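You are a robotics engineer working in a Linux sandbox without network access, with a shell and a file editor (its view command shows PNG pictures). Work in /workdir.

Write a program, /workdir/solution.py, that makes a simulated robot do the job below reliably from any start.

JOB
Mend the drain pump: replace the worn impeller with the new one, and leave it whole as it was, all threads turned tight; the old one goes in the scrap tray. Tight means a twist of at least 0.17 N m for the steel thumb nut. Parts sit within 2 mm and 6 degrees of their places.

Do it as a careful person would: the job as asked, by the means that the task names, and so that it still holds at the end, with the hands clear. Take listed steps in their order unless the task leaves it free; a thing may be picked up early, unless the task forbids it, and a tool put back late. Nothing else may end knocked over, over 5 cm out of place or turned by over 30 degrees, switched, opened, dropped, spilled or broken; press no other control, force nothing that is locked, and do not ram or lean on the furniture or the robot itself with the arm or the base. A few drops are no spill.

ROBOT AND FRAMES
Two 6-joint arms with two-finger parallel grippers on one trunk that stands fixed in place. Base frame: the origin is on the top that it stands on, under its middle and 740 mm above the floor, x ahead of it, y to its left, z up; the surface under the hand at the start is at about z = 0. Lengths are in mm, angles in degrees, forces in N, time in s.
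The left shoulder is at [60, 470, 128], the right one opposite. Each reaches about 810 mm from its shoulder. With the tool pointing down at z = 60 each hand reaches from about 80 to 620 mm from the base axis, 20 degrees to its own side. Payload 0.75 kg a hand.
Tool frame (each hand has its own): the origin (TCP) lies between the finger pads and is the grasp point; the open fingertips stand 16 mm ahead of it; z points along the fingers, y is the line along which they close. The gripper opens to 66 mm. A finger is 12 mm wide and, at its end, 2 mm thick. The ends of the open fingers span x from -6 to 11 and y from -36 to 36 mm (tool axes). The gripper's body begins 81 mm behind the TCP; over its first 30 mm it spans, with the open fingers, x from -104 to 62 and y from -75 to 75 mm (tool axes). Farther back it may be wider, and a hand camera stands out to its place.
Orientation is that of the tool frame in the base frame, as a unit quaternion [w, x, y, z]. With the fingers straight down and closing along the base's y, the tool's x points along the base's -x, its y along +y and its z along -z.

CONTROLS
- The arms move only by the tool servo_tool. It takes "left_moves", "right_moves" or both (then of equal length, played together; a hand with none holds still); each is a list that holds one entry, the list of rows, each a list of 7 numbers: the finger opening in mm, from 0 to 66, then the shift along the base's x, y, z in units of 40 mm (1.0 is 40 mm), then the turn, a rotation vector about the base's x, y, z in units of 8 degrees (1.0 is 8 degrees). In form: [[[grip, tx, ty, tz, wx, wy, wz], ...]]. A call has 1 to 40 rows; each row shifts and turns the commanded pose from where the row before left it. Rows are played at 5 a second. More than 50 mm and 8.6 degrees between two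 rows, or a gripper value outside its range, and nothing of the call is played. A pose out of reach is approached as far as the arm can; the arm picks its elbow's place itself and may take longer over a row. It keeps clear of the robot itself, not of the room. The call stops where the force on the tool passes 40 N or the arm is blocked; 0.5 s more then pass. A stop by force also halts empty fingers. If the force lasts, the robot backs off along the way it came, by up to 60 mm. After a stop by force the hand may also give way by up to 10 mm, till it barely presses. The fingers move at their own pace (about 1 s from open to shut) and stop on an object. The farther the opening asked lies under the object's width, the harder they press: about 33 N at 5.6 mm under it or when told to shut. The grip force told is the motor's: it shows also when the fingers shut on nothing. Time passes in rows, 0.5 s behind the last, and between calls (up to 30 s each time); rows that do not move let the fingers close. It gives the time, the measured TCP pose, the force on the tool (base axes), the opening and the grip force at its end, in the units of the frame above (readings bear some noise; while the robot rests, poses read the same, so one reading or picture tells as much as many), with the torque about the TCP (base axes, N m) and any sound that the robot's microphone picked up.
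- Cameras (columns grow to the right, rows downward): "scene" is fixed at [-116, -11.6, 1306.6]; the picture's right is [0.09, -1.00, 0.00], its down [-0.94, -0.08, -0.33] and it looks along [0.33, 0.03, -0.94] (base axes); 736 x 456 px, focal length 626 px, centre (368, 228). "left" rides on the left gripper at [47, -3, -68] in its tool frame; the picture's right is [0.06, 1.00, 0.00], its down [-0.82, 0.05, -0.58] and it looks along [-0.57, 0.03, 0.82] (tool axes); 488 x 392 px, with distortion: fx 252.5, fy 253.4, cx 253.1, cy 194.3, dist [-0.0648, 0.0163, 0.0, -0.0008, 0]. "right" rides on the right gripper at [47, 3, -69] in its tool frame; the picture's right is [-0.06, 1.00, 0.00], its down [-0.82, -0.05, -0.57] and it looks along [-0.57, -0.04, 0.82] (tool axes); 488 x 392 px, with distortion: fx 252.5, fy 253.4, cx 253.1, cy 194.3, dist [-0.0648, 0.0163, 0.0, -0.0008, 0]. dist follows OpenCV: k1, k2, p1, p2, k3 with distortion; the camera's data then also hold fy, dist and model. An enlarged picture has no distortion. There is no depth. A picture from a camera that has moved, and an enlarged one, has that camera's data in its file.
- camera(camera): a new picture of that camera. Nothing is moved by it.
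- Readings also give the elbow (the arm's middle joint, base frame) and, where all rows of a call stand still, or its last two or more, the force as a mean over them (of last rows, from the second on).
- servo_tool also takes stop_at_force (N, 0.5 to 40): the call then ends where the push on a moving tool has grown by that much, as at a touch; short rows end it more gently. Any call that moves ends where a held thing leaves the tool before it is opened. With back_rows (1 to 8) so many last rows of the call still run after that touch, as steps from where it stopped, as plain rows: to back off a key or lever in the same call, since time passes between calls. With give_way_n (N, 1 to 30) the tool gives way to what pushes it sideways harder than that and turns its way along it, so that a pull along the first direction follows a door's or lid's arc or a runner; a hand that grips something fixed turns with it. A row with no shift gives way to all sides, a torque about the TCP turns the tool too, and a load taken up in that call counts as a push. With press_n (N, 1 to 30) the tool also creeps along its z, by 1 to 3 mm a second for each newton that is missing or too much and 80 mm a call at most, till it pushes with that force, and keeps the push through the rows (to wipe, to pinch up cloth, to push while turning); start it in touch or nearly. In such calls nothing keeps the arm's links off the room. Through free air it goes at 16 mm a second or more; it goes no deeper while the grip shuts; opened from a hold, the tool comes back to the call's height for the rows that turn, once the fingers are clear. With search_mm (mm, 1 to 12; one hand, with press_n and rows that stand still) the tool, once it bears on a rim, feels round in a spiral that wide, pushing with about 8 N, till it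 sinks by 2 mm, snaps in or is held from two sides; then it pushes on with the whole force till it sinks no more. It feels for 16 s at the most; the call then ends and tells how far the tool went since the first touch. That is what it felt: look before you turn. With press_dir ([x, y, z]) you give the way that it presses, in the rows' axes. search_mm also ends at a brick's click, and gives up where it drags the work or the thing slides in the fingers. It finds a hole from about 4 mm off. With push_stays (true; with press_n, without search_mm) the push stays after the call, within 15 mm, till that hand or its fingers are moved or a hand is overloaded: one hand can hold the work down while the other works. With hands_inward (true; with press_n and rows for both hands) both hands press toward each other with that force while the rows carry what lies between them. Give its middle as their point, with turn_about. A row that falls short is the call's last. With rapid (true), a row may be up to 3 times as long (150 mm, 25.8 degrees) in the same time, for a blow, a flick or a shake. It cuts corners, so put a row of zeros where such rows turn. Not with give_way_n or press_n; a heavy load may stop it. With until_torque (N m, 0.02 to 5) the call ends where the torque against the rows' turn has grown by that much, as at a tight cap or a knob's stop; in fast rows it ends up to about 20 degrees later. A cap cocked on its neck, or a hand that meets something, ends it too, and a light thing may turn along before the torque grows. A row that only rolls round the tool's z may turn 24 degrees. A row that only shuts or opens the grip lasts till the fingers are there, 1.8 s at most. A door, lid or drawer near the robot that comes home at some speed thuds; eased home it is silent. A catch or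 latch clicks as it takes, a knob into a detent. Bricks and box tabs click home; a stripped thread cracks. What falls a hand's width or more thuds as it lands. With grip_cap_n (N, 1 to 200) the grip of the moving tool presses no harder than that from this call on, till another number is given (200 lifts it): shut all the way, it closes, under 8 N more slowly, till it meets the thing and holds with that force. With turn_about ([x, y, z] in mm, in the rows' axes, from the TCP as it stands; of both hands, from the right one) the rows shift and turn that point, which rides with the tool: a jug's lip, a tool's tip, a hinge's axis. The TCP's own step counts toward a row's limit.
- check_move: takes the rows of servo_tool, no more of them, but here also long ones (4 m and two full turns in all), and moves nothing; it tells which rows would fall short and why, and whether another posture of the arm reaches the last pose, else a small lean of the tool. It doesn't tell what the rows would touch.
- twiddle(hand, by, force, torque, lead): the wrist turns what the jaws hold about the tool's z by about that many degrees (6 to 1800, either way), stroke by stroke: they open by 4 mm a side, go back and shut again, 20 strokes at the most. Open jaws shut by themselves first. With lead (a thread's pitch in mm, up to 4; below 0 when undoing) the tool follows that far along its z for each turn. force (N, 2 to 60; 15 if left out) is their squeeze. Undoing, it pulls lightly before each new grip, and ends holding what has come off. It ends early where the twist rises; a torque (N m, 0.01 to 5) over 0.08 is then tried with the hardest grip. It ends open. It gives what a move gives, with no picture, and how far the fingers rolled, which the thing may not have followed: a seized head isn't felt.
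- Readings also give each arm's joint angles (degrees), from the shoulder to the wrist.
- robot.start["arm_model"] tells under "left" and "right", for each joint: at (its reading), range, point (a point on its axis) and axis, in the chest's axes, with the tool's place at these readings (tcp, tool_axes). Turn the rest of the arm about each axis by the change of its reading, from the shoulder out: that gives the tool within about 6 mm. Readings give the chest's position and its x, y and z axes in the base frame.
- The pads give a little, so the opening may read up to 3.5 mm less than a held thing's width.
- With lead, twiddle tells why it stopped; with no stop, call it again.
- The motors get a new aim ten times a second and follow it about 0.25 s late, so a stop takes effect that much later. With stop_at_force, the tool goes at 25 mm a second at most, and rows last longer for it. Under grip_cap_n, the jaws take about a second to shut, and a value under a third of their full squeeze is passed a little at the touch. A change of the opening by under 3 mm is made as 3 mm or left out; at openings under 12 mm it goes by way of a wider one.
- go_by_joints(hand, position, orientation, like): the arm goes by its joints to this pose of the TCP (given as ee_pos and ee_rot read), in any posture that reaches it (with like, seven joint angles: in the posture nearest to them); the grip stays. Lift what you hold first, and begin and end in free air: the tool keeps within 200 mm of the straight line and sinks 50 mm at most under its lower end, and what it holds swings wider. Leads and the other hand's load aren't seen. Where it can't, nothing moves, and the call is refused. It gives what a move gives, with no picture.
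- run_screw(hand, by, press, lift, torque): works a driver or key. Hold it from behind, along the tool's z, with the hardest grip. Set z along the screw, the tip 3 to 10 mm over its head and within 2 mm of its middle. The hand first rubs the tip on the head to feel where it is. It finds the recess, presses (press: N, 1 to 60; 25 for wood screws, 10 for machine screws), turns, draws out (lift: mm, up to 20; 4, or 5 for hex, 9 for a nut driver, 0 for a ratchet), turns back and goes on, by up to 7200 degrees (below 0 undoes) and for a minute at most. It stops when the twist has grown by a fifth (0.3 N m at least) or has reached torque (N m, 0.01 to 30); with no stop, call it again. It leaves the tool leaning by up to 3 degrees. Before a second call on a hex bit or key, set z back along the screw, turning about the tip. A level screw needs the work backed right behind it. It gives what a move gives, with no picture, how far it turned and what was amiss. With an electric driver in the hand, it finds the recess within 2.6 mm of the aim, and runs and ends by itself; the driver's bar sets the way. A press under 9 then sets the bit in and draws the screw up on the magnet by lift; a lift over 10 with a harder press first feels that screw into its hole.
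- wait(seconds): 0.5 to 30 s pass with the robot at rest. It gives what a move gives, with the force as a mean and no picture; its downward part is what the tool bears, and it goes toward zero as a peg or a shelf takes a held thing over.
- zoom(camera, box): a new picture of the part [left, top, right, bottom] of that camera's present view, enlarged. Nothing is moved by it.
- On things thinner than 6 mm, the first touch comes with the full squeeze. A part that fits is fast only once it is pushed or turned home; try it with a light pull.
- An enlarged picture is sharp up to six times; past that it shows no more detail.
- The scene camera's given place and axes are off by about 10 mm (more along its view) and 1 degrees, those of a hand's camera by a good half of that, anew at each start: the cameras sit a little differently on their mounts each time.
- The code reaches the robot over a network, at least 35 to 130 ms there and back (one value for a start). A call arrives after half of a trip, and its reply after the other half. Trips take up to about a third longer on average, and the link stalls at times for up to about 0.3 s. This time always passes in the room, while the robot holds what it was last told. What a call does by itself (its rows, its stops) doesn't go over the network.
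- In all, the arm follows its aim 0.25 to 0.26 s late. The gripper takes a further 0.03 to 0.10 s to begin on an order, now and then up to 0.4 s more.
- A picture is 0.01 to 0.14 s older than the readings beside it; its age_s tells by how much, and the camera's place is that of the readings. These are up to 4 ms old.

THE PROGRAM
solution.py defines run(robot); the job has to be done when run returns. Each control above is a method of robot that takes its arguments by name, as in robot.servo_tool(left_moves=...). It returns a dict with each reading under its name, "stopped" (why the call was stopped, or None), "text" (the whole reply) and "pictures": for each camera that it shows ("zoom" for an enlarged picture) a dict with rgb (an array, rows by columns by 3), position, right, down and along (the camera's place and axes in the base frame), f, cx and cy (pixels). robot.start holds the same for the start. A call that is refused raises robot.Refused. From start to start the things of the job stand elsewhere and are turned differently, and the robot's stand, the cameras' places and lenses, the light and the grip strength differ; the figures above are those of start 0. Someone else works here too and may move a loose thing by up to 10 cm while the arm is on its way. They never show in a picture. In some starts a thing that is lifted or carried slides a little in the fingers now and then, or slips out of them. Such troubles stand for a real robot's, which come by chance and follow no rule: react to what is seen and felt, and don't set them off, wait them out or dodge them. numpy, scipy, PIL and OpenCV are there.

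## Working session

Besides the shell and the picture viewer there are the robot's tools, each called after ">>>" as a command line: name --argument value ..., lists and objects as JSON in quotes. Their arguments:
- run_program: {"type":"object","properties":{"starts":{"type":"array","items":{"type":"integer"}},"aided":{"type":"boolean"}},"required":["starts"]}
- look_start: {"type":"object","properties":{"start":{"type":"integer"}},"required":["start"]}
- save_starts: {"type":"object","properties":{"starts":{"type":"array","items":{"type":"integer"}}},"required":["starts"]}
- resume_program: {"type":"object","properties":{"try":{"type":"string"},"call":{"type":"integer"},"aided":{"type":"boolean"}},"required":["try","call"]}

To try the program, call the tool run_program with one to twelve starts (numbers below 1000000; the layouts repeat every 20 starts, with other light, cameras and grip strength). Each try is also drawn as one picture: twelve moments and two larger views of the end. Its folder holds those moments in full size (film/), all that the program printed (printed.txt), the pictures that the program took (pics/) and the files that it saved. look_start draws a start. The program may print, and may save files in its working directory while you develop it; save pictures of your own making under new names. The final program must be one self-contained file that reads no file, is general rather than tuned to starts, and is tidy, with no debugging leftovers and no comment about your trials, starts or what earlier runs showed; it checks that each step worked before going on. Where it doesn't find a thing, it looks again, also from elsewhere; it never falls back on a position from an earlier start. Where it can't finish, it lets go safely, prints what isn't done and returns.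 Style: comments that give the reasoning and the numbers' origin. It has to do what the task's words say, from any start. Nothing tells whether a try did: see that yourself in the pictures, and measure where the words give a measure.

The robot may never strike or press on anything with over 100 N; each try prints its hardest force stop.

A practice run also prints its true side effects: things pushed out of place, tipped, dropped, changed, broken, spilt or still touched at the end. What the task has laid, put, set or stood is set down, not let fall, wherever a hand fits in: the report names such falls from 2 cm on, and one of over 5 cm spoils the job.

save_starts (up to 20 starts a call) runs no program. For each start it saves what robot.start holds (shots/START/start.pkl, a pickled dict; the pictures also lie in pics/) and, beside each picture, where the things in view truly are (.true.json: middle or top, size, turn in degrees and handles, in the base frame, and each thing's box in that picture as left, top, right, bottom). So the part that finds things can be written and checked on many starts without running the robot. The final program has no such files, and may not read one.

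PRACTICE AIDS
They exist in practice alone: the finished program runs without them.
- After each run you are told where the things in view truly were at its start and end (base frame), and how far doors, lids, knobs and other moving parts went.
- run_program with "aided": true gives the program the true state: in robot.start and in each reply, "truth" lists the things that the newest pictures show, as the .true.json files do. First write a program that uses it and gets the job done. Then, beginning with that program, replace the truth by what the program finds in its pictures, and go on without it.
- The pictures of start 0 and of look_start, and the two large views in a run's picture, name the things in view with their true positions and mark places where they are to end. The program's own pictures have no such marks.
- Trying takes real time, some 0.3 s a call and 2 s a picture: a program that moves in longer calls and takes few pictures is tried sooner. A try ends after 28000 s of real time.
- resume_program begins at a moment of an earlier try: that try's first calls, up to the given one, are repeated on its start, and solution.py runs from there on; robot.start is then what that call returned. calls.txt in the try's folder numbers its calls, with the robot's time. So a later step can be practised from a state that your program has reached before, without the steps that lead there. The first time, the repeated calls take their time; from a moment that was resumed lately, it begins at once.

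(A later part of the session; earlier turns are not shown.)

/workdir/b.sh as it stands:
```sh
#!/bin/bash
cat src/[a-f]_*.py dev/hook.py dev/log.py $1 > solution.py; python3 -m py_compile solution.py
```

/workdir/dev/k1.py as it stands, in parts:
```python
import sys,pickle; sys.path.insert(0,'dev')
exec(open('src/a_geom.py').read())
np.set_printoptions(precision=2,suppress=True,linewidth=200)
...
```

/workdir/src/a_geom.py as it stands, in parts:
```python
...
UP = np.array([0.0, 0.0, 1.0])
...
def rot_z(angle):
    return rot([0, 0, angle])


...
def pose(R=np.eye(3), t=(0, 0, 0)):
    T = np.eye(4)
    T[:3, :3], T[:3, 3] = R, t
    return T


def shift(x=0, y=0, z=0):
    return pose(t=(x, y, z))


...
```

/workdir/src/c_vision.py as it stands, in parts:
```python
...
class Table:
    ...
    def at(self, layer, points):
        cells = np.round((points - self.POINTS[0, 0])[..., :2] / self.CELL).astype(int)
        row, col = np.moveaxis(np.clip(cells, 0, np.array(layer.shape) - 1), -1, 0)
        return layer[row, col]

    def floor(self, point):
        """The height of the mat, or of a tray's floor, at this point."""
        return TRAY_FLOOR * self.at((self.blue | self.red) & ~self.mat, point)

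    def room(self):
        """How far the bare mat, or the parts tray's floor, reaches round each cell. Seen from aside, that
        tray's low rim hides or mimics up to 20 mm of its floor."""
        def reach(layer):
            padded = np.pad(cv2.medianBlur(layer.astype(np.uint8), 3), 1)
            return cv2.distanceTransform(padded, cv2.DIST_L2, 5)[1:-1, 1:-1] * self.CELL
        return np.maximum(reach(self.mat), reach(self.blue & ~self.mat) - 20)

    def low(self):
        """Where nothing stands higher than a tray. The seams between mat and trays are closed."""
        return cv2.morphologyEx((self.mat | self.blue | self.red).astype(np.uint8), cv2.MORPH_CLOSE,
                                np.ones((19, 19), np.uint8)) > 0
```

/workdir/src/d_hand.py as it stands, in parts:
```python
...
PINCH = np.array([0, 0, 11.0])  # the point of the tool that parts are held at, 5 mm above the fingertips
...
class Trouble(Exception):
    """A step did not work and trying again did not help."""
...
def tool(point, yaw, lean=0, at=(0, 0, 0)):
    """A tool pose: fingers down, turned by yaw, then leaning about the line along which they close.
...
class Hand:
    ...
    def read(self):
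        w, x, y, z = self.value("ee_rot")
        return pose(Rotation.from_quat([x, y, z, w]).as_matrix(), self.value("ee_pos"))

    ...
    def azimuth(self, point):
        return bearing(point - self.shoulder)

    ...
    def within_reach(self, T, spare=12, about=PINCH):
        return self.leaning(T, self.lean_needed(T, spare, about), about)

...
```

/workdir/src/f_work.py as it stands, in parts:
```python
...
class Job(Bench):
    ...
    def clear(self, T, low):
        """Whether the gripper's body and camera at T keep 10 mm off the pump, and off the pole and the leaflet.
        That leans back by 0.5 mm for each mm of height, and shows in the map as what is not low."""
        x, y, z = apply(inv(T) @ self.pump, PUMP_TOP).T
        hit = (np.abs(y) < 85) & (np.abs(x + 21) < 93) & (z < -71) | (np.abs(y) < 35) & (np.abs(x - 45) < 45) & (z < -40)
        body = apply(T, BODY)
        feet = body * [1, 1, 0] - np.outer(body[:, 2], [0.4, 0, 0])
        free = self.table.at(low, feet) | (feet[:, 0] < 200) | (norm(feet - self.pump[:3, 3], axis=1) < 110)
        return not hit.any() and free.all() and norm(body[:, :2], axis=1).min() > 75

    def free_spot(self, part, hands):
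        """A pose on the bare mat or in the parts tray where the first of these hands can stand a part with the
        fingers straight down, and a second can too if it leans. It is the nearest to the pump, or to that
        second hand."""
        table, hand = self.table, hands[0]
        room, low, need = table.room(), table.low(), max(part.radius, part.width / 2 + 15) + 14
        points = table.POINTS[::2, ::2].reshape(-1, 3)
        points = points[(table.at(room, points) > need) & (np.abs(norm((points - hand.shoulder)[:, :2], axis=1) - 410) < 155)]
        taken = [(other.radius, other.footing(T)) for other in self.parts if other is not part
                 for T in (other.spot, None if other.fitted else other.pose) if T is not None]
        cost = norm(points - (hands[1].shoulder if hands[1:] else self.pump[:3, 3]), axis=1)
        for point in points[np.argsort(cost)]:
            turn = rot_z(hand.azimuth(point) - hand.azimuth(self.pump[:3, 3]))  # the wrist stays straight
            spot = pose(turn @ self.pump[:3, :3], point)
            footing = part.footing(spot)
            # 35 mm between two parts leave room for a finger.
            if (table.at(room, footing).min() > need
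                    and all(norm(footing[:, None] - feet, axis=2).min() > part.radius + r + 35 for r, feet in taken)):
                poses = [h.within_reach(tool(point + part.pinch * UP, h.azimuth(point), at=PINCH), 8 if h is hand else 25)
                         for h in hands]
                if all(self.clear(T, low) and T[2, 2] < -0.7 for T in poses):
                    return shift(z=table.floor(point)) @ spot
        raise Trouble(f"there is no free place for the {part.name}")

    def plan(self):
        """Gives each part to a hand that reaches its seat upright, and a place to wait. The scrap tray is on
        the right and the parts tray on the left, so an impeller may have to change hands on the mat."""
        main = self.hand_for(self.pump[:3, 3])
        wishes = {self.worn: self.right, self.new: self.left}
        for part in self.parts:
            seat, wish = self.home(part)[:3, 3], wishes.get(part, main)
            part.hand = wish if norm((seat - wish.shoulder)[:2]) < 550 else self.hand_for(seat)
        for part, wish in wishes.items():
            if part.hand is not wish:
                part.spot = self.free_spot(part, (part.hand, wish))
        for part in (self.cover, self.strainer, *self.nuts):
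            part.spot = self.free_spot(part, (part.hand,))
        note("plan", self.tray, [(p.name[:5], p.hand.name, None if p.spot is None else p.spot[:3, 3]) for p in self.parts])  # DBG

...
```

View /workdir/m1.png

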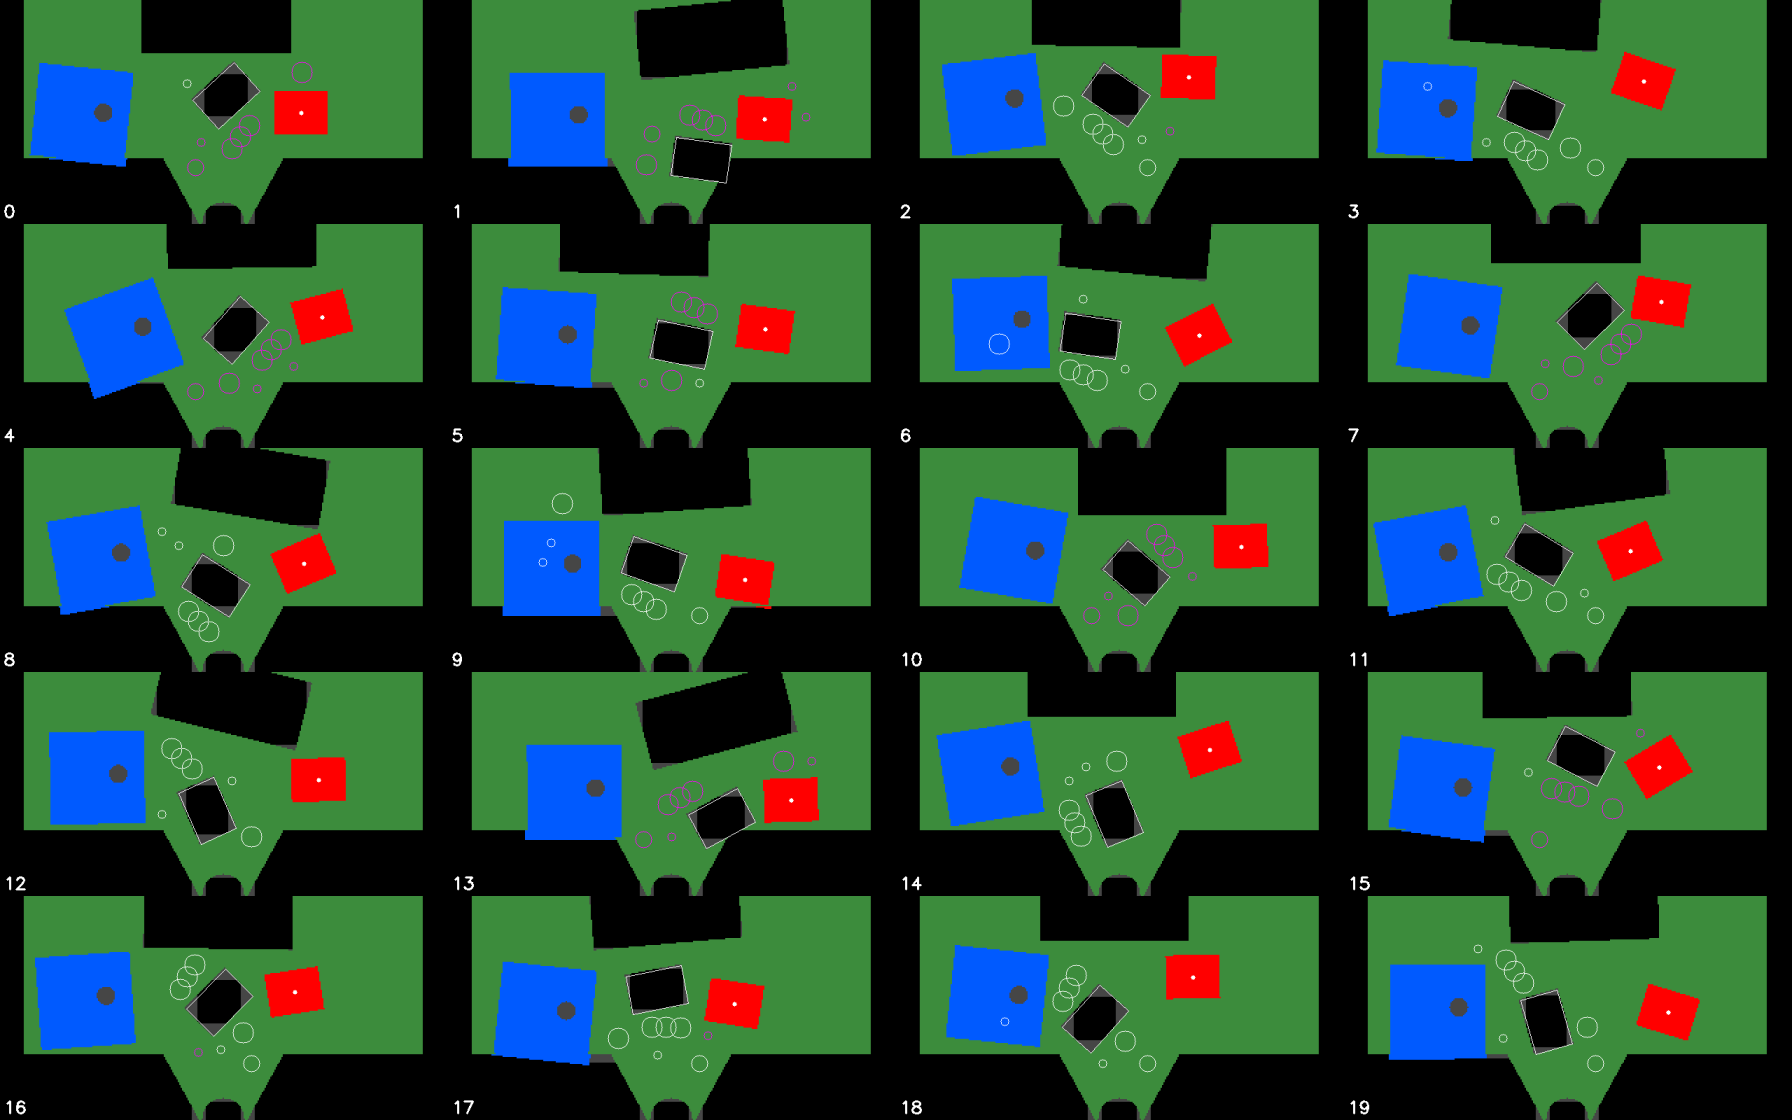

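```bash
cd /workdir && python3 - <<'EOF'
p='src/f_work.py'; s=open(p).read()
s=s.replace("| (np.abs(y) < 35) & (np.abs(x - 45) < 45) & (z < -40)","| (np.abs(y) < 55) & (np.abs(x - 27) < 62) & (z < -40)")
a=s.index("        room, low, need = table.room()"); b=s.index("    def plan(")
s=s[:a]+'''        room, low = table.room() - max(part.radius, part.width / 2 + 15), table.low()
        points = table.POINTS[::2, ::2].reshape(-1, 3)
        points = points[(table.at(room, points) > 12) & (np.abs(norm((points - hand.shoulder)[:, :2], axis=1) - 410) < 155)]
        points = points[np.argsort(norm(points - (hands[1].shoulder if hands[1:] else self.pump[:3, 3]), axis=1))]
        taken = [(other.radius, other.footing(T)) for other in self.parts if other is not part
                 for T in (other.spot, None if other.fitted else other.pose) if T is not None]
        for margin, point in itertools.product((25, 12), points):
            turn = rot_z(hand.azimuth(point) - hand.azimuth(self.pump[:3, 3]))  # the wrist stays straight
            spot = pose(turn @ self.pump[:3, :3], point)
            footing = part.footing(spot)
            # A finger needs 22 mm between two parts.
            if table.at(room, footing).min() > margin and all(
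                    norm(footing[:, None] - feet, axis=2).min() > part.radius + r + 22 + margin for r, feet in taken):
                poses = [h.within_reach(tool(point + part.pinch * UP, h.azimuth(point), at=PINCH), 8 if h is hand else 25)
                         for h in hands]
                if all(self.clear(T, low) and T[2, 2] < -0.7 for T in poses):
                    return shift(z=table.floor(point)) @ spot
        raise Trouble(f"there is no free place for the {part.name}")

'''+s[b:]
open(p,'w').write(s)
p='src/a_geom.py'; s=open(p).read()
s="import itertools\n\n"+s
open(p,'w').write(s)
EOF
time python3 dev/t4.py; ./b.sh dev/e19.py
```

```text
real	0m2.985s
user	0m3.046s
sys	0m0.177s
```

>>> run_program --starts '[13,14,15]' --aided true

```text
start 13: the program ran to its end; ended at 135 s after 76 calls; force stops 0; side effects: none; picture: runs/027_start13/film.png
truly, at the start (base frame, mm): pump motor middle [224.0, -141.0, 56.0], turned -61.0 degrees; new impeller middle [306.0, 217.0, 18.0], turned -90.0 degrees; lint strainer middle [221.0, -143.0, 95.0], turned -61.0 degrees; pump cover middle [221.0, -143.0, 113.0], turned -61.0 degrees; steel thumb nut middle [192.0, -90.0, 103.0], turned -61.0 degrees; steel thumb nut middle [250.0, -195.0, 103.0], turned -61.0 degrees; scrap tray top [272.0, -342.0, 4.0], turned -88.0 degrees; pump parts tray middle [297.0, 277.0, 8.0], turned -90.0 degrees; scrap tray middle [272.0, -342.0, 18.0], turned -88.0 degrees; pump leaflet middle [509.0, -129.0, 133.0], turned -75.0 degrees
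truly, at the end (base frame, mm): pump motor middle [212.0, -131.0, 56.0], turned -70.0 degrees; new impeller middle [306.0, 217.0, 18.0], turned -90.0 degrees; lint strainer middle [209.0, -132.0, 95.0], turned -70.0 degrees; pump cover middle [209.0, -132.0, 113.0], turned -70.0 degrees; steel thumb nut middle [188.0, -76.0, 103.0], turned -64.0 degrees; scrap tray top [272.0, -342.0, 4.0], turned -88.0 degrees; scrap tray middle [272.0, -342.0, 18.0], turned -88.0 degrees; pump leaflet middle [509.0, -129.0, 133.0], turned -75.0 degrees; pump parts tray middle [297.0, 277.0, 8.0], turned -90.0 degrees
Traceback (most recent call last):
  File "solution.py", line 1334, in run
  File "solution.py", line 1355, in run
  File "solution.py", line 1250, in stroke
<run_path>.Lost

start 14: the program ran to its end; ended at 154 s after 108 calls; force stops 0; side effects: none; picture: runs/027_start14/film.png
truly, at the start (base frame, mm): pump motor middle [235.0, 12.0, 56.0], turned -157.0 degrees; new impeller middle [368.0, 311.0, 18.0], turned -81.0 degrees; lint strainer middle [234.0, 15.0, 95.0], turned -157.0 degrees; pump cover middle [234.0, 15.0, 113.0], turned -157.0 degrees; steel thumb nut middle [289.0, 39.0, 103.0], turned -157.0 degrees; steel thumb nut middle [179.0, -8.0, 103.0], turned -157.0 degrees; scrap tray top [417.0, -258.0, 4.0], turned -72.0 degrees; scrap tray middle [417.0, -258.0, 18.0], turned -72.0 degrees; pump leaflet middle [610.0, 50.0, 133.0], turned -90.0 degrees; pump parts tray middle [348.0, 368.0, 8.0], turned -81.0 degrees
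truly, at the end (base frame, mm): pump motor middle [234.0, 11.0, 56.0], turned -157.0 degrees; new impeller middle [368.0, 311.0, 18.0], turned -81.0 degrees; lint strainer middle [233.0, 15.0, 95.0], turned -157.0 degrees; pump cover middle [233.0, 15.0, 113.0], turned -157.0 degrees; steel thumb nut middle [288.0, 38.0, 103.0], turned -157.0 degrees; steel thumb nut middle [177.0, -9.0, 103.0], turned -170.0 degrees; scrap tray top [417.0, -258.0, 4.0], turned -72.0 degrees; pump parts tray middle [348.0, 368.0, 8.0], turned -81.0 degrees; scrap tray middle [417.0, -258.0, 18.0], turned -72.0 degrees

start 15: the program ran to its end; ended at 98 s after 63 calls; force stops 0; side effects: none; picture: runs/027_start15/film.png
truly, at the start (base frame, mm): pump motor middle [402.0, -40.0, 56.0], turned -118.0 degrees; new impeller middle [308.0, 298.0, 18.0], turned -98.0 degrees; lint strainer middle [399.0, -38.0, 95.0], turned -118.0 degrees; pump cover middle [399.0, -38.0, 113.0], turned -118.0 degrees; steel thumb nut middle [427.0, 15.0, 103.0], turned -118.0 degrees; steel thumb nut middle [371.0, -91.0, 103.0], turned -118.0 degrees; scrap tray top [367.0, -261.0, 4.0], turned -59.0 degrees; scrap tray middle [367.0, -261.0, 18.0], turned -59.0 degrees; pump leaflet middle [608.0, 30.0, 133.0], turned -89.0 degrees; pump parts tray middle [307.0, 359.0, 8.0], turned -98.0 degrees
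truly, at the end (base frame, mm): pump motor middle [403.0, -40.0, 56.0], turned -118.0 degrees; new impeller middle [308.0, 298.0, 18.0], turned -98.0 degrees; lint strainer middle [400.0, -38.0, 95.0], turned -118.0 degrees; pump cover middle [400.0, -38.0, 113.0], turned -118.0 degrees; steel thumb nut middle [429.0, 15.0, 103.0], turned -112.0 degrees; steel thumb nut middle [372.0, -91.0, 103.0], turned -118.0 degrees; scrap tray top [367.0, -261.0, 4.0], turned -59.0 degrees; pump leaflet middle [608.0, 30.0, 133.0], turned -89.0 degrees; scrap tray middle [367.0, -261.0, 18.0], turned -59.0 degrees; pump parts tray middle [307.0, 359.0, 8.0], turned -98.0 degrees
Traceback (most recent call last):
  File "solution.py", line 1334, in run
  File "solution.py", line 1352, in run
  File "solution.py", line 1250, in stroke
<run_path>.Lost
```

```bash
cd /workdir; for s in 13 14 15; do echo == $s; sed -n '/ plan /,$p' runs/027_start$s/log.txt | grep -v '^  File\|^    [a-z^~]\|Traceback' | cut -c1-230; done
```

```text
== 13
45 76 plan [ 266. -344.    0.] [('thumb', 'right', array([ 384., -432.,    0.])), ('thumb', 'right', array([ 464., -408.,    0.])), ('cover', 'right', array([280., -16.,   0.])), ('strai', 'right', array([ 400., -344.,    0.])), (
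47 80 pump 0.88 [-0.11 -2.65 -0.18] [-0.1   0.01  0.26]
49 82 trim 1 [-1.05 -1.26 -2.18] [0.41 0.07 0.17]
50 82 pump 0.81 [ 0.06  0.25 -0.24] [ 0.1  -0.05 -0.15]
55 87 trim 4 [0.55 1.12 1.76] [ 1.17 -0.25  0.07]
right range -165 165 lean 1.1999917768089858
CKPT at_nut 55
   [56 check_move] every row is in reach
   [57 check_move] every row is in reach
t 0.07016636567066475
  break -27.0 -28.0 -0.26142837444920725
  break -24.0 -25.2 -0.2003966148490487
  break -21.0 -21.8 -0.17142124015820911
  break -18.0 -19.0 -0.13927741416856138
  break -15.0 -15.5 -0.07741363613626132
66 101 stroke [-0.33 -0.67  1.55] 22.8 -0.04 [ 0.4 -2.4  1.2] 0.92
68 110 stroke [ 0.5  -2.22  1.3 ] 22.8 -0.05 [-0.6  1.  -2.6] 1.83
70 112 pump 0.86 [ 0.75 -0.1  -0.17] [-0.06  0.04  0.36]
70 112 fitted thumb nut 0.88 [-0.13  0.09  1.58] 0.09
[([192.0, -90.0, 105.0], -109.0, 0), ([250.0, -195.0, 103.0], -61.0, 0)] [([224.0, -141.0, 56.0], -61.0, 0)]
72 119 stroke [-0.31 -1.96  1.23] 22.8 0.09 [ 0.2 -1.7  1.1] 0.66
74 128 stroke [ 0.43 -1.43  0.81] 22.8 0.09 [-2.  -4.3 -0.1] 0.0
   [76 servo_tool] stopped in row 9 (right hand): the held thing left the tool; the commanded pose is now the measured one
76 135 stroke [-0.08 -2.41  1.08] 0.0 -0.02 [-1.1 -1.7  0. ] 0.0
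         ~^^^^^^^
<run_path>.Lost

== 14
42 70 plan [ 418. -260.    0.] [('thumb', 'left', array([392.,  16.,   0.])), ('thumb', 'left', array([400., 184.,   0.])), ('cover', 'left', array([208., 128.,   0.])), ('strai', 'left', array([360., 104.,   0.])), ('worn ', 'rig
44 74 pump 0.88 [-1.02 -2.98  0.28] [-0.07 -0.01  0.26]
47 78 trim 2 [-1.43 -0.44  1.13] [-1.39 -0.19 -0.45]
48 78 pump 0.84 [ 0.1   0.22 -0.16] [ 0.03 -0.1   0.05]
52 82 trim 3 [0.01 0.12 0.83] [-0.98 -0.2  -0.31]
left range -55 165 lean 1.0045425417764022
CKPT at_nut 52
   [53 check_move] every row is in reach
   [54 check_move] every row is in reach
t 0.0870437742811481
  break -27.0 -27.9 -0.2434200246031984
  break -24.0 -25.0 -0.19587507221057296
  break -21.0 -21.8 -0.17173343996508775
  break -18.0 -18.6 -0.09997858314493506
  break -15.0 -15.8 -0.09250121058592356
63 93 stroke [ 0.72 -0.7   2.63] 22.9 -0.04 [ 1.4 -3.2 -0.2] 0.61
66 98 trim 2 [ 1.78 -1.48  1.54] [-0.28  0.1   0.55]
67 101 stroke [ 2.37 -0.91  3.2 ] 23.3 -0.07 [-0.4  4.3  0.5] 1.22
69 104 pump 0.84 [-1.41  0.77  0.52] [ 0.    0.01 -0.61]
69 104 fitted thumb nut 0.9 [-0.28  0.01  1.05] 0.5
[([288.0, 39.0, 103.0], -158.0, 0), ([177.0, -7.0, 105.0], -71.0, 0)] [([234.0, 13.0, 56.0], -158.0, 0)]
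71 110 stroke [-0.76  0.67  0.68] 22.9 0.05 [-0.2  2.4  3.5] 0.44
73 117 stroke [-0.7   1.17  1.2 ] 22.9 0.14 [-2.   5.9  0.1] 0.0
75 118 pump 0.85 [ 0.04 -1.41 -0.24] [-0.07  0.09  0.21]
75 118 fitted thumb nut 0.9 [-0.23 -0.11 -0.1 ] 0.34
[([288.0, 38.0, 103.0], -157.0, 0), ([178.0, -8.0, 104.0], -146.0, 0)] [([234.0, 12.0, 56.0], -157.0, 0)]
cap 10 22.9 8.8 -0.02850756040779322
     roll 26.0 26.7 0.137 [-1.8  0.7 -0.5]
     roll 22.0 22.3 0.124 [-1.  -1.2  2.4]
     roll 14.0 14.4 0.121 [-1.  -0.2  0. ]
     roll -10.0 -9.1 0.133 [ 0.  -0.9  0.2]
[([288.0, 38.0, 103.0], -157.0, 0), ([177.0, -8.0, 103.0], -150.0, 0)] [([234.0, 12.0, 56.0], -157.0, 0)]
cap 15 22.9 12.2 -0.024191538458462142
     roll 26.0 26.6 0.239 [ 0.3  0.7 -0.7]
     roll 22.0 22.8 0.197 [-1.2  2.6  0.4]
     roll 14.0 14.9 0.185 [-0.8  5.2  0.5]
     roll -10.0 -9.3 0.223 [-0.5  2.2 -0.2]
[([288.0, 38.0, 103.0], -157.0, 0), ([177.0, -8.0, 103.0], -155.0, 0)] [([234.0, 12.0, 56.0], -157.0, 0)]
cap 22 22.6 19.0 -0.06323500177316478
     roll 26.0 26.5 0.208 [-0.8 -0.2  1.3]
     roll 22.0 22.9 0.31 [ 0.1  0.3 -0.6]
     roll 14.0 14.7 0.296 [ 0.1  2.  -0.5]
     roll -10.0 -9.1 0.315 [-1.7 -2.1  2.7]
[([288.0, 38.0, 103.0], -157.0, 0), ([177.0, -8.0, 103.0], -158.0, 0)] [([234.0, 12.0, 56.0], -157.0, 0)]
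cap 33 22.6 33.7 -0.04732561754776379
     roll 26.0 26.6 0.16 [-0.6  1.7  0.5]
     roll 22.0 23.0 0.288 [-1.4  4.3  0.8]
     roll 14.0 15.2 0.474 [-1.4  1.5  4. ]
     roll -10.0 -9.2 0.241 [-1.   4.5  6.8]
[([288.0, 38.0, 103.0], -157.0, 0), ([177.0, -9.0, 103.0], -170.0, 0)] [([234.0, 11.0, 56.0], -157.0, 0)]
212.89404559135437
== 15
42 73 plan [ 366. -256.    0.] [('thumb', 'left', array([368., 128.,   0.])), ('thumb', 'right', array([192., -56.,   0.])), ('cover', 'right', array([288.,  16.,   0.])), ('strai', 'right', array([ 248., -128.,    0.])), ('worn '
44 77 pump 0.93 [ 0.53 -0.16  0.33] [ 0.03  0.04 -0.03]
47 81 trim 2 [-0.98  0.02  1.92] [-1.43 -1.12 -0.22]
48 81 pump 0.92 [ 0.68 -0.6   0.3 ] [ 0.01 -0.11  0.03]
52 85 trim 3 [-0.53  1.03  0.66] [-0.08  0.06  0.14]
left range -165 165 lean 5.973102785449413
CKPT at_nut 52
   [53 check_move] every row is in reach
   [54 check_move] every row is in reach
t 0.0513229749011836
  break -27.0 -27.8 -0.17027857577522884
  break -24.0 -24.6 -0.14164563713526043
  break -21.0 -21.6 -0.1563389005198419
  break -18.0 -18.8 -0.2622601198237568
  break -15.0 -15.8 -0.21889106314403967
   [63 servo_tool] stopped in row 6 (left hand): the held thing left the tool; the commanded pose is now the measured one
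63 98 stroke [ 0.58  0.37 -1.97] 5.8 0.04 [-1.   1.1  0.5] 0.92
         ~^^^^^^^
                       ~~~~~~~~~~^^^^^^^^^^^^^^^^
<run_path>.Lost
```

```bash
cd /workdir && ls runs/027_start15/ runs/027_start15/film runs/027_start15/v | head -60 | tr '\n' ' '; sed -n 52,64p runs/027_start15/calls.txt | cut -c1-200
```

```text
runs/027_start15/: calls.txt ck_at_nut.pkl ck_survey.pkl film film.png log.txt map.png pics printed.txt solution.py v  runs/027_start15/film: 00_0s.png 01_6s.png 02_17s.png 03_23s.png 04_32s.png 05_47s.png 06_56s.png 07_70s.png 08_77s.png 09_82s.png 10_94s.png 11_98s.png  runs/027_start15/v: 0006_fingers.jpg 0006_fingers.pkl 0012_fingers.jpg 0012_fingers.pkl 0015_found.jpg 0015_found.pkl 0017_cal.jpg 0017_cal.pkl 0019_cal.jpg 0019_cal.pkl 0021_cal.jpg 0021_cal.pkl 0023_cal.jpg 0023_cal.pkl 0026_found.jpg 0026_found.pkl 0028_cal.jpg 0028_cal.pkl 0030_cal.jpg 0030_cal.pkl 0032_cal.jpg 0032_cal.pkl 0034_cal.jpg 0034_cal.pkl 0036_tray.jpg 0036_tray.pkl 0038_tray.jpg 0038_tray.pkl 0040_tray.jpg 0040_tray.pkl 0042_tray.jpg 0042_tray.pkl 52 85.0 s servo_tool
53 85.2 s check_move
54 85.3 s check_move
55 86.3 s servo_tool
56 87.8 s servo_tool
57 88.6 s servo_tool
58 89.4 s servo_tool
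59 90.2 s servo_tool
60 91.1 s servo_tool
61 91.9 s servo_tool
62 94.4 s servo_tool
63 97.5 s servo_tool
```

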